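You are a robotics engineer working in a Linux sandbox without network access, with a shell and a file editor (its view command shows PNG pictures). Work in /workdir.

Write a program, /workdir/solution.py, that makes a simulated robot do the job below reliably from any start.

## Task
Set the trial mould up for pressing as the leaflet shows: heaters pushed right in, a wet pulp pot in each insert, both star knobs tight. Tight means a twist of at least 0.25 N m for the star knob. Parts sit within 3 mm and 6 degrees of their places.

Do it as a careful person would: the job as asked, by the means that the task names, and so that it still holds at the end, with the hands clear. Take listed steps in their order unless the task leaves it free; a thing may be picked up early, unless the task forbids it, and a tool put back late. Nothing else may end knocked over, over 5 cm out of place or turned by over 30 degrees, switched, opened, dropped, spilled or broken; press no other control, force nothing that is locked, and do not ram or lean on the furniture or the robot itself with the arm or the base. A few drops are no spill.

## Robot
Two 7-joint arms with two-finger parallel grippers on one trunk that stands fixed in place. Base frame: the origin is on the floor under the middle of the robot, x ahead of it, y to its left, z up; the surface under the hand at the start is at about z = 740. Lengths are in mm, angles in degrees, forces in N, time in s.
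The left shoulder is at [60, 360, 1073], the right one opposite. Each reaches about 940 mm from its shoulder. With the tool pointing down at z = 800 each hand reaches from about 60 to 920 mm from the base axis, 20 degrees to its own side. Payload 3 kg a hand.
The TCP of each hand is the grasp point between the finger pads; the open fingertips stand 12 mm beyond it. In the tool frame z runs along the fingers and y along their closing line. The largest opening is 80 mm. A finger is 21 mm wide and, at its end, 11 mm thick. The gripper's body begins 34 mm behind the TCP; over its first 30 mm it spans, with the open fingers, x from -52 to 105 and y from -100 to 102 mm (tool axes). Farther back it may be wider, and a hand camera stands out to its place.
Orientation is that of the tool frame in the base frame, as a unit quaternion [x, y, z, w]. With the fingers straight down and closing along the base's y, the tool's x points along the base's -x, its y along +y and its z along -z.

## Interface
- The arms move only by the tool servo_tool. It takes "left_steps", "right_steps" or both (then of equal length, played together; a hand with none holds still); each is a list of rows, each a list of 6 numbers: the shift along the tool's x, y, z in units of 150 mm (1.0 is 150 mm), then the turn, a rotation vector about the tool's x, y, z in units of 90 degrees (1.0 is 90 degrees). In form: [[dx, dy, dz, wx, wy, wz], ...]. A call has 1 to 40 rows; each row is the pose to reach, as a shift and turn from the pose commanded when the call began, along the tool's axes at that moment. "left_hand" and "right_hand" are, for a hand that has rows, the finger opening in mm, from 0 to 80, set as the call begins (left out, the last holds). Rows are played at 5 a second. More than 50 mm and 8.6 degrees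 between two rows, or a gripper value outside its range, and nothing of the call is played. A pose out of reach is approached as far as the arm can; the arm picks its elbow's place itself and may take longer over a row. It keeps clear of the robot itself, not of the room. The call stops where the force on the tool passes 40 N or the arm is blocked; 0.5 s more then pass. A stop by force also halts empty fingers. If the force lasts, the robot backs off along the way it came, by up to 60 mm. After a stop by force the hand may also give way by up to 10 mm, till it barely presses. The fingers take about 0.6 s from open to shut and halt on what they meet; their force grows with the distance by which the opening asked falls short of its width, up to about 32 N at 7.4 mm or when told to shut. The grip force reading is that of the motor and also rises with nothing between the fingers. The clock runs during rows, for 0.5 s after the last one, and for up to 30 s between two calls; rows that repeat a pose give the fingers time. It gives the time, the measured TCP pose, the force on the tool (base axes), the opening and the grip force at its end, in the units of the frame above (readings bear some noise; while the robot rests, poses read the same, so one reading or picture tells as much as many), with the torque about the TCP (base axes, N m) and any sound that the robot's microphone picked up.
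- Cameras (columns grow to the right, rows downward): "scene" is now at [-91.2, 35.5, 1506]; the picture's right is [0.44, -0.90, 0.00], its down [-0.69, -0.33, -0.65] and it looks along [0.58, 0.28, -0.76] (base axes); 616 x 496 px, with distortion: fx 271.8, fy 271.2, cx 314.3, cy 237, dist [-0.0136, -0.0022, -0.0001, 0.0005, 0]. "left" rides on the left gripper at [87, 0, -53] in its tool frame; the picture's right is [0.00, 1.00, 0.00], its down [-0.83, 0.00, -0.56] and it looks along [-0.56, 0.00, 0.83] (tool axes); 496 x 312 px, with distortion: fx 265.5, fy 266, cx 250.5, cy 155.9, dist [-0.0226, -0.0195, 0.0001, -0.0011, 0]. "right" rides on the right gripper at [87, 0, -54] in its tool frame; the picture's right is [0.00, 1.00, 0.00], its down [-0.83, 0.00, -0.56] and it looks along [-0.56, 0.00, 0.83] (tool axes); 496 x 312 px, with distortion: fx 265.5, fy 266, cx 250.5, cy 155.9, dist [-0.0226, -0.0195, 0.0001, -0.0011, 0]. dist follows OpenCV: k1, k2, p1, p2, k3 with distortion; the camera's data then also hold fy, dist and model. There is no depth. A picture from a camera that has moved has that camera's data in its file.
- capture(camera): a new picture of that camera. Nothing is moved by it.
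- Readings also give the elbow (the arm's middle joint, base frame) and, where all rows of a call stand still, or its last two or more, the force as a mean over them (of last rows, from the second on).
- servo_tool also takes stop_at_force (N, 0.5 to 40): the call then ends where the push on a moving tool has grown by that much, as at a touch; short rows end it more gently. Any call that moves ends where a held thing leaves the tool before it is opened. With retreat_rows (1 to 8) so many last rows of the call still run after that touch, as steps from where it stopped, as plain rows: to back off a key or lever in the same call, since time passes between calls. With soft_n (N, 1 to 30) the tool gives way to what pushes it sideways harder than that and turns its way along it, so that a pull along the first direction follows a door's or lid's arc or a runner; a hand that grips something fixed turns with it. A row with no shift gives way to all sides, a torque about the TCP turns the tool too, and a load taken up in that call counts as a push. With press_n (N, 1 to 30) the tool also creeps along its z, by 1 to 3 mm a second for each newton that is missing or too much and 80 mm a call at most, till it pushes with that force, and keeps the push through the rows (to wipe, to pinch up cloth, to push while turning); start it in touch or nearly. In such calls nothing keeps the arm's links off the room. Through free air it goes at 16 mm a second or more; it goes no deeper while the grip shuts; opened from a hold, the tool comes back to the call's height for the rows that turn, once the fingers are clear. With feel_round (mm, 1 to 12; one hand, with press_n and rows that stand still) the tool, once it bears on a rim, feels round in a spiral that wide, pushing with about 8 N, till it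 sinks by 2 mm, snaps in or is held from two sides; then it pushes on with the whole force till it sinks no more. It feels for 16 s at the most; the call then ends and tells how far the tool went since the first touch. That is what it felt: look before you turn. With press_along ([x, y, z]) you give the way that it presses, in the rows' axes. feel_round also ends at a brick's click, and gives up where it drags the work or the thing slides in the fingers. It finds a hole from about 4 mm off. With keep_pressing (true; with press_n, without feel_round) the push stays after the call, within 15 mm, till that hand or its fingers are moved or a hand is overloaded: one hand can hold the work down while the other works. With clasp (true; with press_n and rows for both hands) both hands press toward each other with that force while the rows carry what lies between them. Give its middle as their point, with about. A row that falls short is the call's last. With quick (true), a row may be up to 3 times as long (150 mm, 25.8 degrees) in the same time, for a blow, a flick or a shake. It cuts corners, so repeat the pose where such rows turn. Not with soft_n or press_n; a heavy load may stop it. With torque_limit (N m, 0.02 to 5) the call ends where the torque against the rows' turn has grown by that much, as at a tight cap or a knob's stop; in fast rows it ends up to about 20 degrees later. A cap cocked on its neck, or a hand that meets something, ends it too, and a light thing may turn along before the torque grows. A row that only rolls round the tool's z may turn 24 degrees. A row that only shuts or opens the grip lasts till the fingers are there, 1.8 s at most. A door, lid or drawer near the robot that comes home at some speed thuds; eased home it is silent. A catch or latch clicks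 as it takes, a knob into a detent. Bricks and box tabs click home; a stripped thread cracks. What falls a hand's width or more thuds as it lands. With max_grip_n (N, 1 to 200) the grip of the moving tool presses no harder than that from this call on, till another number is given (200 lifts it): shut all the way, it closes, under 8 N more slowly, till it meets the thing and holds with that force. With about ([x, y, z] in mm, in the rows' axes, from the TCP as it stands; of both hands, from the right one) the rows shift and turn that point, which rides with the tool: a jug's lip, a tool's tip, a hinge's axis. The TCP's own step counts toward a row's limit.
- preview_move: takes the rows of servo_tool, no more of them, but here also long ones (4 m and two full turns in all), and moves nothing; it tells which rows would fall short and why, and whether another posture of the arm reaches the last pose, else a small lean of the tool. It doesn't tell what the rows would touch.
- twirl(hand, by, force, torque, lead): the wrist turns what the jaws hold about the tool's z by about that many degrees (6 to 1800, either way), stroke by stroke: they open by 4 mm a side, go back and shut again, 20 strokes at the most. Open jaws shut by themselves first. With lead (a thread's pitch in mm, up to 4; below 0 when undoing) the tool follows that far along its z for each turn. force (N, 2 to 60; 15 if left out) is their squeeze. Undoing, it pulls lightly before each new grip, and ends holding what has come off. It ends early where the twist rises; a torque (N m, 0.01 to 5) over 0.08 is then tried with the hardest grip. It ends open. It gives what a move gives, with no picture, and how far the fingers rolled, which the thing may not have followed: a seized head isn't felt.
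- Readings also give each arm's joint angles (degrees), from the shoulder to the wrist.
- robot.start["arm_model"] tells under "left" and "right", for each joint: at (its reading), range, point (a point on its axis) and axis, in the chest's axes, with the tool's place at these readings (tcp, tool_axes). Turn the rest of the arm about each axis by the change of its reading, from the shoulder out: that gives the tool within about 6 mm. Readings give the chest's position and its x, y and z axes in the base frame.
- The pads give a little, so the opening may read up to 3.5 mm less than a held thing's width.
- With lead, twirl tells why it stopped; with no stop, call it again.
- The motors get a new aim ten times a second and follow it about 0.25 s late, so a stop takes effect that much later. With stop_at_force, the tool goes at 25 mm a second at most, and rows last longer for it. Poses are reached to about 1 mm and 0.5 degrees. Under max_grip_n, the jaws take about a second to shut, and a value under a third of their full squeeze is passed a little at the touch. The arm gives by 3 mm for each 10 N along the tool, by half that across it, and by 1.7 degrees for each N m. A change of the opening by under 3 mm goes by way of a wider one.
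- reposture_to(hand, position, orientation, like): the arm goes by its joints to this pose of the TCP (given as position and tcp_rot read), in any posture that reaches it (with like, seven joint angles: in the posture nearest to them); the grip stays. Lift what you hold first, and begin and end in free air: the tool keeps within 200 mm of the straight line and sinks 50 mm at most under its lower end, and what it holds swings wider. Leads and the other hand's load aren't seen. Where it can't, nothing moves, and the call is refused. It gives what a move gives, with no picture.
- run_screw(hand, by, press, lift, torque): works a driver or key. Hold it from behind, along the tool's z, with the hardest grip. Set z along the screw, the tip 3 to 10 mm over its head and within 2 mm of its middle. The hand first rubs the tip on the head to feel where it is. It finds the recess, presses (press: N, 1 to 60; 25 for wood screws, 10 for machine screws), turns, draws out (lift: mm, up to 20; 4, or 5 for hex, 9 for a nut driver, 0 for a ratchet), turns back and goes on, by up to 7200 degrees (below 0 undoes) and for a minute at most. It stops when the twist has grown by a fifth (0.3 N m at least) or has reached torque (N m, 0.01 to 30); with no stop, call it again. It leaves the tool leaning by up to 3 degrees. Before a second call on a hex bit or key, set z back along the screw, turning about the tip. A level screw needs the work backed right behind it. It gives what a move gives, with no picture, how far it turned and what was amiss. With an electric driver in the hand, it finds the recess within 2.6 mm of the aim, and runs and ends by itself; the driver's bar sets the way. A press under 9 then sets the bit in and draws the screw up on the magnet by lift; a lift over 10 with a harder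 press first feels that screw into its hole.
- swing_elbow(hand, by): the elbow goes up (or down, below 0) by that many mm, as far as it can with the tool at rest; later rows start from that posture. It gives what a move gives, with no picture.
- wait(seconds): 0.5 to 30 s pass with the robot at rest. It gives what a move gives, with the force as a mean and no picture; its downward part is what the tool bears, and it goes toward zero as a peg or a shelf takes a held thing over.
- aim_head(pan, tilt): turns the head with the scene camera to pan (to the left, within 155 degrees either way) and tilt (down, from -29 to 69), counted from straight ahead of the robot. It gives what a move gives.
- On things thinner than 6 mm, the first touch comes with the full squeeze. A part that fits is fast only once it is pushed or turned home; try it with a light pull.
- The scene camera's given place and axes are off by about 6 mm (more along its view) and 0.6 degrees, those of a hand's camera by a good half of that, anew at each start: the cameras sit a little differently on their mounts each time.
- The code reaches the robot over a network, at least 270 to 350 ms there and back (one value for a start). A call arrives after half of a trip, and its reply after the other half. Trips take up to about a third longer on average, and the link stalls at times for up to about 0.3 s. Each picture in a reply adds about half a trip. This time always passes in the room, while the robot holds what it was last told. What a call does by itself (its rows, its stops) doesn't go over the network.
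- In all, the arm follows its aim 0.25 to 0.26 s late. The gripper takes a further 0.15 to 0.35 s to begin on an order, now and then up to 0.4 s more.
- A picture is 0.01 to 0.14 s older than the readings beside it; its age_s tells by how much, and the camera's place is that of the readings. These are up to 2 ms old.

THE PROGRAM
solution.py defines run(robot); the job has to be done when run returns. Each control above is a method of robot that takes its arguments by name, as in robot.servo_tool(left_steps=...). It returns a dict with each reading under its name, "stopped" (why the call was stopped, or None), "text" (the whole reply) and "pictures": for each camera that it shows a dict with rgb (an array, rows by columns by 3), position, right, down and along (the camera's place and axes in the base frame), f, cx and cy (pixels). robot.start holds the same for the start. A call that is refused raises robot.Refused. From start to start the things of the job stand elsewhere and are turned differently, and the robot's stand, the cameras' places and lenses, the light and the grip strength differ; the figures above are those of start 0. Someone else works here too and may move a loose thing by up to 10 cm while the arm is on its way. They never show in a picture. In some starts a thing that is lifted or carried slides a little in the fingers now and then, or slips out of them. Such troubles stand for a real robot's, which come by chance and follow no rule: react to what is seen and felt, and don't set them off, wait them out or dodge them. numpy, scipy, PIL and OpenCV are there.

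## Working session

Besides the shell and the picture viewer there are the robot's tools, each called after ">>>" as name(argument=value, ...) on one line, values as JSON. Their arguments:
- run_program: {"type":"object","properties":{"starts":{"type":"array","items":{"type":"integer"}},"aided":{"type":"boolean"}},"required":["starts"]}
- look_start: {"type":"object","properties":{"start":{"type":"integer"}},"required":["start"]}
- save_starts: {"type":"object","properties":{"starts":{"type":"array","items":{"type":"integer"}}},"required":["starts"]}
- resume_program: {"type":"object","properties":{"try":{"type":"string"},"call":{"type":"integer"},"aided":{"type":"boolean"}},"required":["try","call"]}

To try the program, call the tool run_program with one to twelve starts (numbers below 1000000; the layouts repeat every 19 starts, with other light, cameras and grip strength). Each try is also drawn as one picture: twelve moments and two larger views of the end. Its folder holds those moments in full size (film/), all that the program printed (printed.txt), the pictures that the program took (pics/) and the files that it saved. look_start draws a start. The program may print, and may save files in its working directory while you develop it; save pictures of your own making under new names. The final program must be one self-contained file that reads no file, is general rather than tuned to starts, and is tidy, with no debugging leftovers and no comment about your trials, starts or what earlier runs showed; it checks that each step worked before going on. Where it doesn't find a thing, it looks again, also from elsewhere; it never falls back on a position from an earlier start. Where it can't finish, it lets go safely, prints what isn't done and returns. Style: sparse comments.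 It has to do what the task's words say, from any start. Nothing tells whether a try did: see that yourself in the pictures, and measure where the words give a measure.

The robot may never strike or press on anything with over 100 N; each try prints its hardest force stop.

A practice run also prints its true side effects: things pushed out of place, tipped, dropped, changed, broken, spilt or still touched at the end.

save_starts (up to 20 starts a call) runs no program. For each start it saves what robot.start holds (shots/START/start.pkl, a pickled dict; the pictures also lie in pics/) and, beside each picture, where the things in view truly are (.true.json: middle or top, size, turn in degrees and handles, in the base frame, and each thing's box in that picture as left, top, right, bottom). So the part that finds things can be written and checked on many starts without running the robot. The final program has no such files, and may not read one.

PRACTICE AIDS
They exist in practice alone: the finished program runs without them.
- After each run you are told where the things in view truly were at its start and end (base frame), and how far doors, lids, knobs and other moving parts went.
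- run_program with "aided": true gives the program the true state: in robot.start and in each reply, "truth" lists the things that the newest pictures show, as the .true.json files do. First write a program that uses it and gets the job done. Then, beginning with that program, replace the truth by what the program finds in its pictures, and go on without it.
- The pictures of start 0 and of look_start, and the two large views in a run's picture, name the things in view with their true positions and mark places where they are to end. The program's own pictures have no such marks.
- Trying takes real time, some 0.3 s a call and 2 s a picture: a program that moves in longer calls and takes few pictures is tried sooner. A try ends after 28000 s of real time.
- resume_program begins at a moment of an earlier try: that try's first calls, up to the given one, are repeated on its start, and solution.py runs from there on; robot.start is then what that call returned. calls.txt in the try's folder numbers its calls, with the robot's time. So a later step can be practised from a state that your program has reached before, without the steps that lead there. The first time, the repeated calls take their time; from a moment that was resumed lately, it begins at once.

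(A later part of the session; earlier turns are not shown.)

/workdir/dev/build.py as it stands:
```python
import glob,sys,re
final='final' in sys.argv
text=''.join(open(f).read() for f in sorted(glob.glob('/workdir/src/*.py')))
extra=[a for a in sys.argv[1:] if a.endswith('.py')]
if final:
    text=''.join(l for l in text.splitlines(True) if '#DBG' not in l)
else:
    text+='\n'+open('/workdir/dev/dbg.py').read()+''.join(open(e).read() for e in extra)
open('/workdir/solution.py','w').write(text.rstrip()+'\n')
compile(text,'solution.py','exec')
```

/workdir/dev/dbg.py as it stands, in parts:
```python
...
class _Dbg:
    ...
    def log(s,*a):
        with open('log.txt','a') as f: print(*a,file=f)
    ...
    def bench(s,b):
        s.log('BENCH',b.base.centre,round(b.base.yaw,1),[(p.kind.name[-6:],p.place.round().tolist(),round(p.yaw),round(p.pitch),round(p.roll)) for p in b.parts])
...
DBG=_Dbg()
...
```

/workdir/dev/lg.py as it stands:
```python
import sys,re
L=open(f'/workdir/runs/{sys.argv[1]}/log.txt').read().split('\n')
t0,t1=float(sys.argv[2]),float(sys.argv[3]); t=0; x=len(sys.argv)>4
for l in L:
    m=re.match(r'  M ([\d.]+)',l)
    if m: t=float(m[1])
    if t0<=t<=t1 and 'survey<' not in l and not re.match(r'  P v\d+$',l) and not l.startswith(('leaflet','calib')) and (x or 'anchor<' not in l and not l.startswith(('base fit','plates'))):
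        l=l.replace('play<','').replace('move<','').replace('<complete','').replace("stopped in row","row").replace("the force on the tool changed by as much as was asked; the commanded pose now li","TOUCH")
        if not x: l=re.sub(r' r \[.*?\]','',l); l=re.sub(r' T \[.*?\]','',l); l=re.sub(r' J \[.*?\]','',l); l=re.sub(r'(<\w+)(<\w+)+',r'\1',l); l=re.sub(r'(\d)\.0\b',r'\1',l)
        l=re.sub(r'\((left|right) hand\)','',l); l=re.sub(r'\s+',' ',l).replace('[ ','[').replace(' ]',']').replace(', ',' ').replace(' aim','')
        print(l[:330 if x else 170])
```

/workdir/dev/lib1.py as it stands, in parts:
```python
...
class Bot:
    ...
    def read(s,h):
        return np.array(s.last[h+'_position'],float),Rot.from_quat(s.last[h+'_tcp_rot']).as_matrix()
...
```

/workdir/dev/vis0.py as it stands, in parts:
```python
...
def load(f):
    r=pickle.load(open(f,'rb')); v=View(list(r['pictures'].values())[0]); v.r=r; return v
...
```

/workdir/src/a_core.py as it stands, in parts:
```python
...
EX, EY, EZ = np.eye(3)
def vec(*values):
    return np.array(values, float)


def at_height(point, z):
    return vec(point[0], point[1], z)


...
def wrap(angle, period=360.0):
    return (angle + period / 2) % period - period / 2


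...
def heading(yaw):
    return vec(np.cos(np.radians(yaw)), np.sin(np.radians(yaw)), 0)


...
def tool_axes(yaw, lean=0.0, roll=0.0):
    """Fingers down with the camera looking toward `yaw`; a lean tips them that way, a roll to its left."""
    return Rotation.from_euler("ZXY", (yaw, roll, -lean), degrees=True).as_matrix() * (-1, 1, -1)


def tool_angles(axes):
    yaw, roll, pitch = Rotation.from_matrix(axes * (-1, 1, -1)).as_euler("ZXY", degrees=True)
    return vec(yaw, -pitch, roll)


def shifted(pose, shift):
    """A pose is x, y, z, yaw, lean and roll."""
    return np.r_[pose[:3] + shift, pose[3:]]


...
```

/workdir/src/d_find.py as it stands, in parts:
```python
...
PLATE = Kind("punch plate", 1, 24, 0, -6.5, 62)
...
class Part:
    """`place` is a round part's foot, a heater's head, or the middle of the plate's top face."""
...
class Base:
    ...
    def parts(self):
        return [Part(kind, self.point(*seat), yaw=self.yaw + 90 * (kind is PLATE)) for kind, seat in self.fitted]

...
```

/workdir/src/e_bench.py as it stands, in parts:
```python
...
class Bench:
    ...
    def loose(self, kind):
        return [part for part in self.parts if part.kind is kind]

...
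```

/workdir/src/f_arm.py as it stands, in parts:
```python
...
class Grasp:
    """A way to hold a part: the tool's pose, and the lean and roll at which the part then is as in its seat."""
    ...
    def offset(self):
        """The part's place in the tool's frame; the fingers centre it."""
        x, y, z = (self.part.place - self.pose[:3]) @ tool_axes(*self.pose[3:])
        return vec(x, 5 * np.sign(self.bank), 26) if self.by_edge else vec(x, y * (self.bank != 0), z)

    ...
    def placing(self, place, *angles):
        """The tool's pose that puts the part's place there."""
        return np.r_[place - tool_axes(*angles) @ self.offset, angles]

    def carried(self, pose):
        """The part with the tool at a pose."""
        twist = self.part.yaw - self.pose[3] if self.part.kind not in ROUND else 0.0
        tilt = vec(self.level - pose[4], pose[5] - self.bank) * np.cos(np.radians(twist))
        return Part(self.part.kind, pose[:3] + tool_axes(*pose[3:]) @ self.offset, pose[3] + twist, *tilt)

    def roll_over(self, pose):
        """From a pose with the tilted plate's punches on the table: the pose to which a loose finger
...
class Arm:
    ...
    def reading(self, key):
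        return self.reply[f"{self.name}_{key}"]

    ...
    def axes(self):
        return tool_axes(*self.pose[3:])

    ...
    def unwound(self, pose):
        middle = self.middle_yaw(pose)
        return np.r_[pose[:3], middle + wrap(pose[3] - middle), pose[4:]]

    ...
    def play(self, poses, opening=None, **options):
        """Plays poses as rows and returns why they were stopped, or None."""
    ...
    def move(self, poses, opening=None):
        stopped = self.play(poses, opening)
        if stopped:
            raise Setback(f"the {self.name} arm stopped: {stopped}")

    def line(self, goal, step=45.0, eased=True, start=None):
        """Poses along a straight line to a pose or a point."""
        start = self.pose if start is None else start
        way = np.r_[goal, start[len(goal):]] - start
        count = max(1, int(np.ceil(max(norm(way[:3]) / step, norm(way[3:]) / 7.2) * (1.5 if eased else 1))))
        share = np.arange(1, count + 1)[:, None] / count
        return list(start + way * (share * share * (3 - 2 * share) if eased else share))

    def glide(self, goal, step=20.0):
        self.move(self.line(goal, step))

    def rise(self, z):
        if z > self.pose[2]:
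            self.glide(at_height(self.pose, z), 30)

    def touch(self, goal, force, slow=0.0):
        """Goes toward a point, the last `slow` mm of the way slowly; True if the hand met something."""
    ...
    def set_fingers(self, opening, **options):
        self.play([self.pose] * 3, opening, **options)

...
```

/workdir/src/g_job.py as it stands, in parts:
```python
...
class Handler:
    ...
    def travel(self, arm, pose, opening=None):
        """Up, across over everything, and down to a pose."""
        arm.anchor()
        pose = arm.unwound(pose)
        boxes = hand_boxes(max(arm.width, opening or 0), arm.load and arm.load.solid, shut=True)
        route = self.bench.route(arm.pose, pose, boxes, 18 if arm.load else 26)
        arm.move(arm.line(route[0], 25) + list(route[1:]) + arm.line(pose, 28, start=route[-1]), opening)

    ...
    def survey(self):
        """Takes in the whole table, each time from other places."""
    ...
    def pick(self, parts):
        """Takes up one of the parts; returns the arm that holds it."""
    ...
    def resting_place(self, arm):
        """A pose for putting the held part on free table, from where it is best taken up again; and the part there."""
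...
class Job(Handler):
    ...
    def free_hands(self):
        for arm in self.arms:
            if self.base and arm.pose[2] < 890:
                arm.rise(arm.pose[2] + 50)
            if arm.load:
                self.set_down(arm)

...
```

>>> run_program(starts=[39,43,53], aided=true)

```text
start 39: the program ran to its end; ended at 340 s after 151 calls; force stops 0; side effects: none; picture: runs/036_start39/film.png
truly, at the start (base frame, mm): cartridge heater middle [536.0, -7.0, 764.0], turned -55.0 degrees; cavity insert middle [461.0, 432.0, 760.0], turned -23.0 degrees; wet pulp pot middle [475.0, 312.0, 756.0], turned -50.0 degrees; cartridge heater middle [569.0, -55.0, 764.0], turned -55.0 degrees; cavity insert middle [460.0, 507.0, 760.0], turned -90.0 degrees; wet pulp pot middle [571.0, 420.0, 756.0], turned -58.0 degrees; cartridge heater middle [603.0, -102.0, 764.0], turned -55.0 degrees; cavity insert middle [431.0, 596.0, 760.0], turned -33.0 degrees; wet pulp pot middle [552.0, 627.0, 756.0], turned -67.0 degrees; heat sensor middle [432.0, 161.0, 759.0], turned 98.0 degrees; punch plate middle [630.0, 637.0, 758.0], turned -82.0 degrees; stop sleeve middle [494.0, 167.0, 758.0], turned 18.0 degrees; stop sleeve middle [741.0, -95.0, 758.0], turned 96.0 degrees; star knob middle [574.0, -259.0, 749.0], turned -144.0 degrees; star knob middle [827.0, -118.0, 749.0], turned -69.0 degrees; white sensor block middle [495.0, -210.0, 749.0], turned -90.0 degrees
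truly, at the end (base frame, mm): cartridge heater middle [536.0, -7.0, 764.0], turned -55.0 degrees; cavity insert middle [461.0, 432.0, 760.0], turned -23.0 degrees; wet pulp pot middle [475.0, 312.0, 756.0], turned -50.0 degrees; cartridge heater middle [569.0, -55.0, 764.0], turned -55.0 degrees; cavity insert middle [460.0, 507.0, 760.0], turned -90.0 degrees; wet pulp pot middle [571.0, 420.0, 756.0], turned -58.0 degrees; cartridge heater middle [603.0, -102.0, 764.0], turned -55.0 degrees; cavity insert middle [431.0, 596.0, 760.0], turned -33.0 degrees; wet pulp pot middle [552.0, 627.0, 756.0], turned -67.0 degrees; heat sensor middle [432.0, 161.0, 759.0], turned 98.0 degrees; punch plate middle [757.0, -197.0, 758.0], turned 143.0 degrees; stop sleeve middle [494.0, 167.0, 758.0], turned 18.0 degrees; stop sleeve middle [741.0, -95.0, 758.0], turned 96.0 degrees; star knob middle [574.0, -259.0, 749.0], turned -144.0 degrees; star knob middle [827.0, -118.0, 749.0], turned -69.0 degrees; white sensor block middle [495.0, -210.0, 749.0], turned -90.0 degrees
68 SB grasp failed
end [([507.0, 713.0, 760.0], 6.0, 0)]
end [([393.0, -28.0, 760.0], -83.0, 0)]
end [([757.0, -197.0, 758.0], 143.0, 65)]

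start 43: the program ran to its end; ended at 260 s after 116 calls; force stops 0; side effects: none; picture: runs/036_start43/film.png
truly, at the start (base frame, mm): cartridge heater middle [423.0, 38.0, 764.0], turned -100.0 degrees; cavity insert middle [411.0, 327.0, 760.0], turned 149.0 degrees; wet pulp pot middle [488.0, 440.0, 756.0], turned -82.0 degrees; cartridge heater middle [413.0, -19.0, 764.0], turned -100.0 degrees; cavity insert middle [394.0, 446.0, 760.0], turned 118.0 degrees; wet pulp pot middle [564.0, 476.0, 756.0], turned -116.0 degrees; cartridge heater middle [403.0, -76.0, 764.0], turned -100.0 degrees; cavity insert middle [381.0, 635.0, 760.0], turned -178.0 degrees; wet pulp pot middle [578.0, 602.0, 756.0], turned 9.0 degrees; heat sensor middle [672.0, 97.0, 759.0], turned 75.0 degrees; punch plate middle [707.0, 523.0, 759.0], turned 80.0 degrees; stop sleeve middle [518.0, 70.0, 758.0], turned 26.0 degrees; stop sleeve middle [380.0, 170.0, 758.0], turned 42.0 degrees; star knob middle [615.0, -71.0, 749.0], turned 93.0 degrees; star knob middle [659.0, -144.0, 749.0], turned 132.0 degrees; mould base middle [555.0, 250.0, 794.0], turned -90.0 degrees
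truly, at the end (base frame, mm): cartridge heater middle [423.0, 38.0, 764.0], turned -100.0 degrees; cavity insert middle [411.0, 327.0, 760.0], turned 149.0 degrees; wet pulp pot middle [488.0, 440.0, 756.0], turned -82.0 degrees; cartridge heater middle [413.0, -19.0, 764.0], turned -100.0 degrees; cavity insert middle [394.0, 446.0, 760.0], turned 118.0 degrees; wet pulp pot middle [564.0, 476.0, 756.0], turned -116.0 degrees; cartridge heater middle [403.0, -76.0, 764.0], turned -100.0 degrees; cavity insert middle [381.0, 635.0, 760.0], turned -178.0 degrees; wet pulp pot middle [578.0, 602.0, 756.0], turned 9.0 degrees; heat sensor middle [672.0, 97.0, 759.0], turned 75.0 degrees; punch plate middle [475.0, 713.0, 760.0], turned 89.0 degrees; stop sleeve middle [518.0, 70.0, 758.0], turned 26.0 degrees; stop sleeve middle [380.0, 170.0, 758.0], turned 42.0 degrees; star knob middle [615.0, -71.0, 749.0], turned 93.0 degrees; star knob middle [659.0, -144.0, 749.0], turned 132.0 degrees; white plate rest middle [654.0, 491.0, 758.0], turned -90.0 degrees
end [([486.0, 703.0, 760.0], 81.0, 0)]
end [([477.0, 687.0, 758.0], 88.0, 65)]
again [([475.0, 713.0, 760.0], 89.0, 0)]

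start 53: the program ran to its end; ended at 127 s after 58 calls; force stops 0; side effects: none; picture: runs/036_start53/film.png
truly, at the start (base frame, mm): cartridge heater middle [362.0, -31.0, 764.0], turned -82.0 degrees; cavity insert middle [387.0, 268.0, 760.0], turned -56.0 degrees; wet pulp pot middle [489.0, 377.0, 756.0], turned 51.0 degrees; cartridge heater middle [369.0, -89.0, 764.0], turned -82.0 degrees; cavity insert middle [372.0, 380.0, 760.0], turned -144.0 degrees; wet pulp pot middle [421.0, 472.0, 756.0], turned 160.0 degrees; cartridge heater middle [377.0, -146.0, 764.0], turned -82.0 degrees; cavity insert middle [511.0, 646.0, 760.0], turned 128.0 degrees; wet pulp pot middle [417.0, 585.0, 756.0], turned 10.0 degrees; heat sensor middle [660.0, 5.0, 759.0], turned 6.0 degrees; punch plate middle [642.0, 447.0, 758.0], turned -105.0 degrees; stop sleeve middle [709.0, -184.0, 758.0], turned -125.0 degrees; stop sleeve middle [580.0, -56.0, 758.0], turned -150.0 degrees; star knob middle [485.0, -220.0, 749.0], turned 162.0 degrees; star knob middle [551.0, -241.0, 749.0], turned 121.0 degrees; mould leaflet middle [828.0, 123.0, 873.0], turned -97.0 degrees
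truly, at the end (base frame, mm): cartridge heater middle [362.0, -31.0, 764.0], turned -82.0 degrees; cavity insert middle [387.0, 268.0, 760.0], turned -56.0 degrees; wet pulp pot middle [489.0, 377.0, 756.0], turned 51.0 degrees; cartridge heater middle [369.0, -89.0, 764.0], turned -82.0 degrees; cavity insert middle [372.0, 380.0, 760.0], turned -144.0 degrees; wet pulp pot middle [421.0, 472.0, 756.0], turned 160.0 degrees; cartridge heater middle [377.0, -146.0, 764.0], turned -82.0 degrees; cavity insert middle [511.0, 646.0, 760.0], turned 128.0 degrees; wet pulp pot middle [417.0, 585.0, 756.0], turned 10.0 degrees; heat sensor middle [660.0, 5.0, 759.0], turned 6.0 degrees; punch plate middle [716.0, 564.0, 758.0], turned -97.0 degrees; stop sleeve middle [709.0, -184.0, 758.0], turned -125.0 degrees; stop sleeve middle [580.0, -56.0, 758.0], turned -150.0 degrees; star knob middle [485.0, -220.0, 749.0], turned 162.0 degrees; star knob middle [551.0, -241.0, 749.0], turned 121.0 degrees; white plate rest middle [570.0, 450.0, 758.0], turned -90.0 degrees
end [([740.0, 558.0, 758.0], -104.0, 65)]
again [([716.0, 564.0, 758.0], -97.0, 65)]
```

```bash
cd /workdir && for r in runs/036_*; do echo == $r; python3 dev/lg.py $(basename $r) 60 900 | grep -A7 "glide<set_down.* w 9\|SETBACK" | grep -v "set_fingers" | cut -c1-110; done
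```

```text
== runs/036_start39
SETBACK grasp failed
 M 70.3 l glide<pick [658.6 620.1 849.6] -83 0 -25 d [-0.1 -1.2 -0.8] F [0 -0.5 0.1] w 27.5 0 
grasp left punch plate [623.44 659.94 786.31 -82.67 0. -25.22] 0 63
 M 73.2 l travel<pick [653. 663.7 849.6] -83 0 -25 d [-1.8 -2.2 0.3] F [0.4 0.1 0.5] w 27.5 0 
 P v014 plate [630 637 758] y-82 t65
sight punch plate [611.41 634.09 765.23] [0.64 -2.04 0.31] 0.97 [-82.5 -0.2 64.99]
grasp left punch plate [623.92 657.93 786.68 -82.5 -0. -25.01] 0 65
 M 75.4 l pick [647.4 661. 837.4] -82 -0 -25 d [-0.3 0.2 0.2] F [0.4 0 -0.3] w 27.5 0.1 
--
 M 90.3 l glide<set_down [488. 688. 786.6] 8 0 -43 d [-0.9 0.3 3.] F [-2 -0.9 3.8] w 9.7 26.9 
 P v016 plate [510 685 761] y8 t47
 M 93.6 l set_down [485.6 706.2 786.6] 8 0 -43 d [-0.3 -0.4 4.7] F [-0.9 -2.7 6.9] w 11.5 4.2 
 P v017 plate [509 698 761] y6 t39
 M 97.5 l set_down [482. 733.6 786.6] 8 0 -43 d [-0.9 -0.7 -0.7] F [0.7 0.4 -0.3] w 15.5 0.3 
 P v018 plate [507 711 761] y6 t6
 M 101.5 l glide<set_down [478.8 757.9 824.9] 8 0 -43 d [0.5 -0.7 0.7] F [-0.5 -0.3 -0.2] w 33.5 0 
--
 M 207.3 l glide<set_down [424. 0. 785.6] -84 0 43 d [0.8 -1.4 3.] F [-0.5 1.7 4.7] w 9.7 26.6 
 P v036 plate [433 -23 761] y-84 t47
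 M 210.2 l set_down [405.7 -2. 785.6] -84 0 43 d [2.9 -0.5 2.1] F [2.3 1.6 4.7] w 10.2 3.5 
 P v037 plate [416 -25 761] y-83 t47
 M 214.1 l set_down [378.3 -5.1 785.6] -84 0 43 d [0.6 0.1 0.6] F [0.9 0.7 3.2] w 16 7.9 
 P v038 plate [400 -27 761] y-83 t12
 M 218.2 l glide<set_down [353.9 -7.8 823.9] -84 0 43 d [0.8 0.3 -0.1] F [0.6 0.3 0.6] w 33.8 0.1 
--
 M 328.7 r glide<set_down [744. -176. 789.1] -39 0 43 d [-0.8 1. 2.5] F [-1.2 1.2 1.2] w 9.8 26.4 
 P v057 plate [766 -184 762] y143 t47
 M 331.4 r set_down [732.5 -190.3 789.1] -39 0 43 d [-1.3 -0.5 1.4] F [-0.1 -0.4 -2.2] w 10.2 4.3 
 P v058 plate [755 -199 761] y142 t48
 M 335.6 r set_down [715.1 -211.8 789.1] -39 0 43 d [-0.8 -0.6 0.3] F [0.5 0.5 0.4] w 17.5 0 
 P v059 plate [757 -197 758] y143 t65
 M 339.6 r glide<set_down [699.7 -230.9 827.4] -39 0 43 d [-0.9 0.4 0.1] F [0.5 -0.3 -0.1] w 33.5 0 
== runs/036_start43
 M 81.5 l glide<set_down [520. 720. 787.] -99 0 43 d [-0.2 2.3 3.] F [-1.4 0 3.6] w 9.7 34.8 
 P v015 plate [523 698 761] y80 t47
 M 84.4 l set_down [501.8 723. 787.] -99 0 43 d [0.7 -0.4 2.2] F [2 0.1 3.6] w 10 4.2 
 P v016 plate [506 700 761] y81 t47
 M 88 l set_down [474.6 727.5 787.] -99 0 43 d [0.5 0.4 -1.4] F [-0.4 -0.5 -0.6] w 16.1 0.7 
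 P v017 plate [491 703 761] y82 t14
 M 92.2 l glide<set_down [450.4 731.5 825.3] -99 0 43 d [-1.2 1.5 -0.3] F [0.1 0.2 0.3] w 33.9 0 
--
 M 203.8 l glide<set_down [520. 704. 785.9] -99 0 43 d [1.4 -0.1 2.9] F [-2 0.4 4.5] w 9.8 34.9 
 P v036 plate [523 682 761] y81 t47
 M 206.7 l set_down [501.8 706.8 785.9] -99 0 43 d [0.4 1.3 3.8] F [4.2 0.2 6.3] w 10.3 4.8 
 P v037 plate [506 684 761] y82 t46
 M 210.1 l set_down [474.5 711. 785.9] -99 0 43 d [0.2 -1.5 2.4] F [3.1 -0.5 3.2] w 17.2 1.9 
 P v038 plate [477 687 758] y88 t65
 M 214.6 l glide<set_down [450.3 714.7 824.2] -99 0 43 d [-0.1 0.5 -0.3] F [0.4 0.2 -0.4] w 34 0.1 
--
 M 248.4 l glide<set_down [504. 736. 786.2] -92 0 43 d [-0.6 1.1 3.] F [2.6 2.6 4.6] w 9.7 35.1 
 P v044 plate [510 713 761] y88 t47
 M 251.2 l set_down [485.6 736.5 786.2] -92 0 43 d [-0. -1.5 2.5] F [1.7 0.6 4.2] w 10.1 4.9 
 P v045 plate [493 713 761] y89 t46
 M 254.6 l set_down [458. 737.3 786.2] -92 0 43 d [-0.4 -0.3 -1.1] F [-0.4 -0.1 0.3] w 16.1 1.1 
 P v046 plate [479 713 761] y90 t11
 M 258.9 l glide<set_down [433.5 738. 824.5] -92 0 43 d [-0.3 0.3 -0.5] F [0 0 0.2] w 34.2 0.1 
== runs/036_start53
 M 77.8 l glide<set_down [760. 576. 786.1] -105 0 43 d [-0.5 0.2 3.] F [1.8 0.8 0.5] w 9.8 29.9 
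 P v015 plate [760 553 761] y-105 t48
 M 80.5 l set_down [742.2 580.7 786.1] -105 0 43 d [0.6 0.7 2.3] F [2.3 -0.4 3.9] w 10.2 4.3 
 P v016 plate [744 557 761] y-104 t46
 M 83.8 l set_down [715.5 587.8 786.1] -105 0 43 d [-1.1 1.3 -1.1] F [0.2 0 0.1] w 16.6 1.7 
 P v017 plate [729 561 761] y-103 t12
 M 89.5 l glide<set_down [691.8 594.1 824.4] -105 0 43 d [-0.1 -0.2 -0.3] F [-0.4 -0.1 0.2] w 33.8 0.1 
--
 M 115.9 l glide<set_down [760. 576. 785.5] -104 0 43 d [-0.6 1.8 3.] F [1.2 0.5 3.2] w 9.8 29.6 
 P v022 plate [761 555 761] y-104 t47
 M 118.6 l set_down [742.1 580.3 785.5] -104 0 43 d [0.3 -0.1 3.] F [2.8 -0.4 3.5] w 10.2 4.5 
 P v023 plate [744 557 761] y-102 t46
 M 121.9 l set_down [715.3 586.8 785.5] -104 0 43 d [0.6 -0.1 1.5] F [1.1 -0.7 3.1] w 19.5 2.3 
 P v024 plate [717 563 758] y-97 t65
 M 126.3 l glide<set_down [691.4 592.5 823.8] -104 0 43 d [0.5 -0.9 1.9] F [0.4 0.1 0.3] w 33.4 0 
```

```bash
cd /workdir && cat > dev/ex25.py <<'E'

def tr(job,arm,name='punch plate'):
    r=job.robot.capture(camera=arm.name)
    return [(t['centre'],t['yaw'],t['tilt']) for t in r['truth'] if t['name']==name]
def say(*a): DBG.log('SAY',*a); print(*a)
VARS=dict(A=(4,13,6,0),B=(4,13,3,6),C=(4,16,6,0),D=(4,12,6,0))
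def run(robot):
    DBG.budget=99
    job=Job(robot); job.survey()
    fs=job.bench.free_spots
    job.bench.free_spots=lambda r,n: np.repeat(fs(r,n),3,axis=0)
    p=job.bench.loose(PLATE)[0]; home=None
    for k in range(12):
        name='ABCD'[k%4]; pre,g,step,slide=VARS[name]
        arm=job.pick([p])
        if home is None:
            pose,part=job.resting_place(arm); home=arm.load.carried(pose)
        else:
            G=arm.load; yaw=arm.pose[3]+wrap(home.yaw-G.carried(arm.pose).yaw)
            pose=arm.unwound(G.placing(home.place,yaw,0,43*np.sign(G.bank)))
        job.travel(arm,shifted(pose,18*EZ)); arm.touch(shifted(pose,-6*EZ),3,slow=12)
        arm.glide(shifted(arm.pose,-pre*EZ)); G=arm.load
        over,part=G.roll_over(arm.pose); arm.load=None; h=(over-arm.pose)[:3]/46
        if slide: arm.glide(shifted(arm.pose,slide*h))
        F=vec(*arm.reading('contact_force'))
        arm.move(arm.line(shifted(arm.pose,56*h),step,False),g); t1=tr(job,arm); w=arm.width
        arm.set_fingers(28); arm.glide(arm.position-20*arm.axes[:,2]+25*h); arm.glide(arm.position+40*EZ)
        t=tr(job,arm); say(name,'F',round(F@h,1),F[2],'w',w,[x[2] for x in t1],[x[2] for x in t])
        job.travel(arm,np.r_[at_height(part.place,880),arm.pose[3],0,0]); t=tr(job,arm)[0]
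        if t[2]<10:
            flat=Part(PLATE,vec(*t[0][:2],779),home.yaw+wrap(t[1]-home.yaw,180))
            job.travel(arm,np.r_[at_height(flat.place,800),arm.pose[3]+wrap(flat.yaw-arm.pose[3],180),0,0],62)
            arm.glide(at_height(arm.pose,772.5)); arm.set_fingers(0); arm.rise(810)
            s=-np.sign(G.bank)
            arm.glide(np.r_[arm.pose[:5],30*s]); arm.touch(at_height(arm.pose,765),3); arm.set_fingers(80)
            arm.glide(arm.position-50*arm.axes[:,2]+40*EZ); job.travel(arm,np.r_[at_height(part.place,880),arm.pose[3],0,0]); t=tr(job,arm)[0]
            if t[2]<10: say('not tipped'); return
        yaw=home.yaw+wrap(t[1]-home.yaw,180)
        p=Part(PLATE,vec(*t[0][:2],765)-18.6*heading(yaw+90),yaw,0,65); job.bench.parts.append(p)
E
python3 dev/build.py dev/ex25.py
```

```text
(no output)
```

>>> run_program(starts=[39,43,53], aided=true)

```text
start 39: the program ran to its end; ended at 123 s after 56 calls; force stops 0; side effects: none; picture: runs/037_start39/film.png
truly, at the start (base frame, mm): cartridge heater middle [536.0, -7.0, 764.0], turned -55.0 degrees; cavity insert middle [461.0, 432.0, 760.0], turned -23.0 degrees; wet pulp pot middle [475.0, 312.0, 756.0], turned -50.0 degrees; cartridge heater middle [569.0, -55.0, 764.0], turned -55.0 degrees; cavity insert middle [460.0, 507.0, 760.0], turned -90.0 degrees; wet pulp pot middle [571.0, 420.0, 756.0], turned -58.0 degrees; cartridge heater middle [603.0, -102.0, 764.0], turned -55.0 degrees; cavity insert middle [431.0, 596.0, 760.0], turned -33.0 degrees; wet pulp pot middle [552.0, 627.0, 756.0], turned -67.0 degrees; heat sensor middle [432.0, 161.0, 759.0], turned 98.0 degrees; punch plate middle [630.0, 637.0, 758.0], turned -82.0 degrees; stop sleeve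 middle [494.0, 167.0, 758.0], turned 18.0 degrees; stop sleeve middle [741.0, -95.0, 758.0], turned 96.0 degrees; star knob middle [574.0, -259.0, 749.0], turned -144.0 degrees; star knob middle [827.0, -118.0, 749.0], turned -69.0 degrees; white sensor block middle [495.0, -210.0, 749.0], turned -90.0 degrees
truly, at the end (base frame, mm): cartridge heater middle [536.0, -7.0, 764.0], turned -55.0 degrees; cavity insert middle [461.0, 432.0, 760.0], turned -23.0 degrees; wet pulp pot middle [475.0, 312.0, 756.0], turned -50.0 degrees; cartridge heater middle [569.0, -55.0, 764.0], turned -55.0 degrees; cavity insert middle [460.0, 507.0, 760.0], turned -90.0 degrees; wet pulp pot middle [571.0, 420.0, 756.0], turned -58.0 degrees; cartridge heater middle [603.0, -102.0, 764.0], turned -55.0 degrees; cavity insert middle [431.0, 596.0, 760.0], turned -33.0 degrees; wet pulp pot middle [552.0, 628.0, 756.0], turned -68.0 degrees; heat sensor middle [432.0, 161.0, 759.0], turned 98.0 degrees; punch plate middle [506.0, 721.0, 760.0], turned 7.0 degrees; stop sleeve middle [494.0, 167.0, 758.0], turned 18.0 degrees; stop sleeve middle [741.0, -95.0, 758.0], turned 96.0 degrees; star knob middle [574.0, -259.0, 749.0], turned -144.0 degrees; star knob middle [827.0, -118.0, 749.0], turned -69.0 degrees; white plate rest middle [684.0, 527.0, 758.0], turned -87.0 degrees
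68 SB grasp failed
A F -2.3 5.9 w 12.5 [0] [0]
not tipped

start 43: the program ran to its end; ended at 511 s after 273 calls; force stops 0; side effects: none; picture: runs/037_start43/film.png
truly, at the start (base frame, mm): cartridge heater middle [423.0, 38.0, 764.0], turned -100.0 degrees; cavity insert middle [411.0, 327.0, 760.0], turned 149.0 degrees; wet pulp pot middle [488.0, 440.0, 756.0], turned -82.0 degrees; cartridge heater middle [413.0, -19.0, 764.0], turned -100.0 degrees; cavity insert middle [394.0, 446.0, 760.0], turned 118.0 degrees; wet pulp pot middle [564.0, 476.0, 756.0], turned -116.0 degrees; cartridge heater middle [403.0, -76.0, 764.0], turned -100.0 degrees; cavity insert middle [381.0, 635.0, 760.0], turned -178.0 degrees; wet pulp pot middle [578.0, 602.0, 756.0], turned 9.0 degrees; heat sensor middle [672.0, 97.0, 759.0], turned 75.0 degrees; punch plate middle [707.0, 523.0, 759.0], turned 80.0 degrees; stop sleeve middle [518.0, 70.0, 758.0], turned 26.0 degrees; stop sleeve middle [380.0, 170.0, 758.0], turned 42.0 degrees; star knob middle [615.0, -71.0, 749.0], turned 93.0 degrees; star knob middle [659.0, -144.0, 749.0], turned 132.0 degrees; mould base middle [555.0, 250.0, 794.0], turned -90.0 degrees
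truly, at the end (base frame, mm): cartridge heater middle [423.0, 38.0, 764.0], turned -100.0 degrees; cavity insert middle [411.0, 327.0, 760.0], turned 149.0 degrees; wet pulp pot middle [488.0, 440.0, 756.0], turned -82.0 degrees; cartridge heater middle [413.0, -19.0, 764.0], turned -100.0 degrees; cavity insert middle [394.0, 446.0, 760.0], turned 118.0 degrees; wet pulp pot middle [564.0, 476.0, 756.0], turned -116.0 degrees; cartridge heater middle [403.0, -76.0, 764.0], turned -100.0 degrees; cavity insert middle [381.0, 635.0, 760.0], turned -178.0 degrees; wet pulp pot middle [578.0, 602.0, 756.0], turned 9.0 degrees; heat sensor middle [672.0, 97.0, 759.0], turned 75.0 degrees; punch plate middle [465.0, 709.0, 758.0], turned 82.0 degrees; stop sleeve middle [518.0, 70.0, 758.0], turned 26.0 degrees; stop sleeve middle [380.0, 170.0, 758.0], turned 42.0 degrees; star knob middle [615.0, -71.0, 749.0], turned 93.0 degrees; star knob middle [659.0, -144.0, 749.0], turned 132.0 degrees; white plate rest middle [654.0, 492.0, 758.0], turned -90.0 degrees
A F 1.4 5.7 w 13.6 [65] [65]
B F -3.0 5.0 w 13.6 [65] [65]
C F 1.0 6.0 w 16.1 [65] [65]
D F -0.4 4.4 w 10.0 [47] [65]
A F -0.8 5.4 w 12.8 [0] [0]
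B F -3.0 5.0 w 12.8 [0] [0]
C F -0.6 6.3 w 16.0 [65] [65]
D F -0.5 5.3 w 12.8 [65] [65]
A F 1.3 6.5 w 12.6 [0] [0]
B F -3.3 5.1 w 13.8 [65] [65]
C F -1.4 2.2 w 16.2 [65] [65]
D F 1.0 5.1 w 12.7 [65] [65]

start 53: the program crashed; ended at 135 s after 65 calls; force stops 0; side effects: none; picture: runs/037_start53/film.png
truly, at the start (base frame, mm): cartridge heater middle [362.0, -31.0, 764.0], turned -82.0 degrees; cavity insert middle [387.0, 268.0, 760.0], turned -56.0 degrees; wet pulp pot middle [489.0, 377.0, 756.0], turned 51.0 degrees; cartridge heater middle [369.0, -89.0, 764.0], turned -82.0 degrees; cavity insert middle [372.0, 380.0, 760.0], turned -144.0 degrees; wet pulp pot middle [421.0, 472.0, 756.0], turned 160.0 degrees; cartridge heater middle [377.0, -146.0, 764.0], turned -82.0 degrees; cavity insert middle [511.0, 646.0, 760.0], turned 128.0 degrees; wet pulp pot middle [417.0, 585.0, 756.0], turned 10.0 degrees; heat sensor middle [660.0, 5.0, 759.0], turned 6.0 degrees; punch plate middle [642.0, 447.0, 758.0], turned -105.0 degrees; stop sleeve middle [709.0, -184.0, 758.0], turned -125.0 degrees; stop sleeve middle [580.0, -56.0, 758.0], turned -150.0 degrees; star knob middle [485.0, -220.0, 749.0], turned 162.0 degrees; star knob middle [551.0, -241.0, 749.0], turned 121.0 degrees; mould leaflet middle [828.0, 123.0, 873.0], turned -97.0 degrees
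truly, at the end (base frame, mm): cartridge heater middle [362.0, -31.0, 764.0], turned -82.0 degrees; cavity insert middle [387.0, 268.0, 760.0], turned -56.0 degrees; wet pulp pot middle [489.0, 377.0, 756.0], turned 51.0 degrees; cartridge heater middle [369.0, -89.0, 764.0], turned -82.0 degrees; cavity insert middle [372.0, 380.0, 760.0], turned -144.0 degrees; wet pulp pot middle [421.0, 472.0, 756.0], turned 160.0 degrees; cartridge heater middle [377.0, -146.0, 764.0], turned -82.0 degrees; cavity insert middle [511.0, 646.0, 760.0], turned 128.0 degrees; wet pulp pot middle [417.0, 585.0, 756.0], turned 10.0 degrees; heat sensor middle [660.0, 5.0, 759.0], turned 6.0 degrees; punch plate middle [752.0, 555.0, 758.0], turned -103.0 degrees; stop sleeve middle [709.0, -184.0, 758.0], turned -125.0 degrees; stop sleeve middle [580.0, -56.0, 758.0], turned -150.0 degrees; star knob middle [485.0, -220.0, 749.0], turned 162.0 degrees; star knob middle [551.0, -241.0, 749.0], turned 121.0 degrees; rubber mallet middle [865.0, 570.0, 769.0], turned -98.0 degrees
A F -1.9 0.9 w 13.6 [65] [65]
B F -2.9 4.2 w 13.8 [65] [65]
Traceback (most recent call last):
  File "solution.py", line 1785, in run
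    job.travel(arm,shifted(pose,18*EZ)); arm.touch(shifted(pose,-6*EZ),3,slow=12)
    ~~~~~~~~~~^^^^^^^^^^^^^^^^^^^^^^^^^
  File "solution.py", line 1289, in travel
    arm.move(arm.line(route[0], 25) + list(route[1:]) + arm.line(pose, 28, start=route[-1]), opening)
    ~~~~~~~~^^^^^^^^^^^^^^^^^^^^^^^^^^^^^^^^^^^^^^^^^^^^^^^^^^^^^^^^^^^^^^^^^^^^^^^^^^^^^^^^^^^^^^^^^
  File "solution.py", line 1150, in move
    stopped = self.play(poses, opening)
  File "solution.py", line 1136, in play
    stopped = self.took(reply, batch[-1])
  File "solution.py", line 1124, in took
    self.check_load()
    ~~~~~~~~~~~~~~~^^
  File "solution.py", line 1147, in check_load
    raise Setback(f"the {kind.name} slipped from the fingers")
<run_path>.Setback: the punch plate slipped from the fingers
```

```bash
cd /workdir && python3 - <<'E'
s=open('dev/ex25.py').read()
s=s.replace("VARS=dict(A=(4,13,6,0),B=(4,13,3,6),C=(4,16,6,0),D=(4,12,6,0))","""VARS=dict(A=(5,2,3,0),B=(7,2,3,0),C=(7,4,3,0),D=(7,1,3,0))
def edge_grasps(plate):
    for sign, skew in product((1, -1), (0, 25)):
        axes = plate.axes @ tool_axes(90 - 90 * sign, 0, sign * (skew - 90))
        pose = np.r_[plate.place + plate.axes @ vec(0, 24, -5) - (5.0 - skew / 7) * axes[:, 2], tool_angles(axes)]
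        yield skew, Grasp(plate, pose, 0, -90 * sign)
_off=Grasp.offset.fget
Grasp.offset=property(lambda s:_off(s)+3.5*EZ*s.by_edge)""")
s=s.replace("""        arm.move(arm.line(shifted(arm.pose,56*h),step,False),g); t1=tr(job,arm); w=arm.width
""","""        t1=[]; w=[]
        for n in range(2):
            st=arm.play(arm.line(shifted(arm.pose,12*h),step,False),0 if n==0 else None,max_grip_n=g); t1+=tr(job,arm); F2=vec(*arm.reading('contact_force')); w+=[arm.width,round(float(F2@h),1),float(F2[2])]
            if st: w.append('stop'); break
        arm.move(arm.line(shifted(arm.pose,32*h+(pre-3)*EZ),step,False),16); t1+=tr(job,arm)
""").replace("30*s]","35*s]")
s=s.replace("""        job.travel(arm,shifted(pose,18*EZ)); arm.touch""","""        try: job.travel(arm,shifted(pose,18*EZ))
        except Setback:
            say('slip'); job.free_hands(); job.survey(); p=job.bench.loose(PLATE)[0]
            if not p.tipped: return
            continue
        arm.touch""")
open('dev/ex26.py','w').write(s)
E
python3 dev/build.py dev/ex26.py
```

```text
(no output)
```

>>> run_program(starts=[39,43], aided=true)

```text
start 39: the program crashed; ended at 70 s after 27 calls; force stops 0; side effects: mo punch is still touched; picture: runs/038_start39/film.png
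truly, at the start (base frame, mm): cartridge heater middle [536.0, -7.0, 764.0], turned -55.0 degrees; cavity insert middle [461.0, 432.0, 760.0], turned -23.0 degrees; wet pulp pot middle [475.0, 312.0, 756.0], turned -50.0 degrees; cartridge heater middle [569.0, -55.0, 764.0], turned -55.0 degrees; cavity insert middle [460.0, 507.0, 760.0], turned -90.0 degrees; wet pulp pot middle [571.0, 420.0, 756.0], turned -58.0 degrees; cartridge heater middle [603.0, -102.0, 764.0], turned -55.0 degrees; cavity insert middle [431.0, 596.0, 760.0], turned -33.0 degrees; wet pulp pot middle [552.0, 627.0, 756.0], turned -67.0 degrees; heat sensor middle [432.0, 161.0, 759.0], turned 98.0 degrees; punch plate middle [630.0, 637.0, 758.0], turned -82.0 degrees; stop sleeve middle [494.0, 167.0, 758.0], turned 18.0 degrees; stop sleeve middle [741.0, -95.0, 758.0], turned 96.0 degrees; star knob middle [574.0, -259.0, 749.0], turned -144.0 degrees; star knob middle [827.0, -118.0, 749.0], turned -69.0 degrees; white sensor block middle [495.0, -210.0, 749.0], turned -90.0 degrees
truly, at the end (base frame, mm): cartridge heater middle [536.0, -7.0, 764.0], turned -55.0 degrees; cavity insert middle [461.0, 432.0, 760.0], turned -23.0 degrees; wet pulp pot middle [475.0, 312.0, 756.0], turned -50.0 degrees; cartridge heater middle [569.0, -55.0, 764.0], turned -55.0 degrees; cavity insert middle [460.0, 507.0, 760.0], turned -90.0 degrees; wet pulp pot middle [571.0, 420.0, 756.0], turned -58.0 degrees; cartridge heater middle [603.0, -102.0, 764.0], turned -55.0 degrees; cavity insert middle [431.0, 596.0, 760.0], turned -33.0 degrees; wet pulp pot middle [552.0, 627.0, 756.0], turned -67.0 degrees; heat sensor middle [432.0, 161.0, 759.0], turned 98.0 degrees; punch plate middle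 [629.0, 637.0, 758.0], turned -82.0 degrees; stop sleeve middle [494.0, 167.0, 758.0], turned 18.0 degrees; stop sleeve middle [741.0, -95.0, 758.0], turned 96.0 degrees; star knob middle [574.0, -259.0, 749.0], turned -144.0 degrees; star knob middle [827.0, -118.0, 749.0], turned -69.0 degrees; white plate rest middle [683.0, 527.0, 758.0], turned -87.0 degrees
Traceback (most recent call last):
  File "solution.py", line 1788, in run
    pose,part=job.resting_place(arm); home=arm.load.carried(pose)
              ~~~~~~~~~~~~~~~~~^^^^^
  File "solution.py", line 1448, in resting_place
    raise Setback("there is no free room on the table")
<run_path>.Setback: there is no free room on the table

start 43: the program crashed; ended at 108 s after 47 calls; force stops 0; side effects: none; picture: runs/038_start43/film.png
truly, at the start (base frame, mm): cartridge heater middle [423.0, 38.0, 764.0], turned -100.0 degrees; cavity insert middle [411.0, 327.0, 760.0], turned 149.0 degrees; wet pulp pot middle [488.0, 440.0, 756.0], turned -82.0 degrees; cartridge heater middle [413.0, -19.0, 764.0], turned -100.0 degrees; cavity insert middle [394.0, 446.0, 760.0], turned 118.0 degrees; wet pulp pot middle [564.0, 476.0, 756.0], turned -116.0 degrees; cartridge heater middle [403.0, -76.0, 764.0], turned -100.0 degrees; cavity insert middle [381.0, 635.0, 760.0], turned -178.0 degrees; wet pulp pot middle [578.0, 602.0, 756.0], turned 9.0 degrees; heat sensor middle [672.0, 97.0, 759.0], turned 75.0 degrees; punch plate middle [707.0, 523.0, 759.0], turned 80.0 degrees; stop sleeve middle [518.0, 70.0, 758.0], turned 26.0 degrees; stop sleeve middle [380.0, 170.0, 758.0], turned 42.0 degrees; star knob middle [615.0, -71.0, 749.0], turned 93.0 degrees; star knob middle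 [659.0, -144.0, 749.0], turned 132.0 degrees; mould base middle [555.0, 250.0, 794.0], turned -90.0 degrees
truly, at the end (base frame, mm): cartridge heater middle [423.0, 38.0, 764.0], turned -100.0 degrees; cavity insert middle [411.0, 327.0, 760.0], turned 149.0 degrees; wet pulp pot middle [488.0, 440.0, 756.0], turned -82.0 degrees; cartridge heater middle [413.0, -19.0, 764.0], turned -100.0 degrees; cavity insert middle [394.0, 446.0, 760.0], turned 118.0 degrees; wet pulp pot middle [564.0, 476.0, 756.0], turned -116.0 degrees; cartridge heater middle [403.0, -76.0, 764.0], turned -100.0 degrees; cavity insert middle [381.0, 635.0, 760.0], turned -178.0 degrees; wet pulp pot middle [578.0, 602.0, 756.0], turned 9.0 degrees; heat sensor middle [672.0, 97.0, 759.0], turned 75.0 degrees; punch plate middle [502.0, 706.0, 760.0], turned 79.0 degrees; stop sleeve middle [518.0, 70.0, 758.0], turned 26.0 degrees; stop sleeve middle [380.0, 170.0, 758.0], turned 42.0 degrees; star knob middle [615.0, -71.0, 749.0], turned 93.0 degrees; star knob middle [659.0, -144.0, 749.0], turned 132.0 degrees; white plate rest middle [654.0, 492.0, 758.0], turned -90.0 degrees
A F 0.1 5.3 w [11.5, -0.7, 4.0, 12.4, 0.2, 2.9] [33, 18, 0] [0]
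Traceback (most recent call last):
  File "solution.py", line 1813, in run
    arm.glide(at_height(arm.pose,772.5)); arm.set_fingers(0); arm.rise(810)
                                                              ~~~~~~~~^^^^^
  File "solution.py", line 1167, in rise
    self.glide(at_height(self.pose, z), 30)
    ~~~~~~~~~~^^^^^^^^^^^^^^^^^^^^^^^^^^^^^
  File "solution.py", line 1163, in glide
    self.move(self.line(goal, step))
    ~~~~~~~~~^^^^^^^^^^^^^^^^^^^^^^^
  File "solution.py", line 1152, in move
    raise Setback(f"the {self.name} arm stopped: {stopped}")
<run_path>.Setback: the left arm stopped: stopped in row 2 (left hand): the held thing left the tool; the commanded pose is now the measured one
```

```bash
cd /workdir && sed -i 's/arm.set_fingers(0); arm.rise(810)/arm.set_fingers(0,max_grip_n=200); arm.rise(810)/' dev/ex26.py && python3 dev/build.py dev/ex26.py
```

```text
(no output)
```

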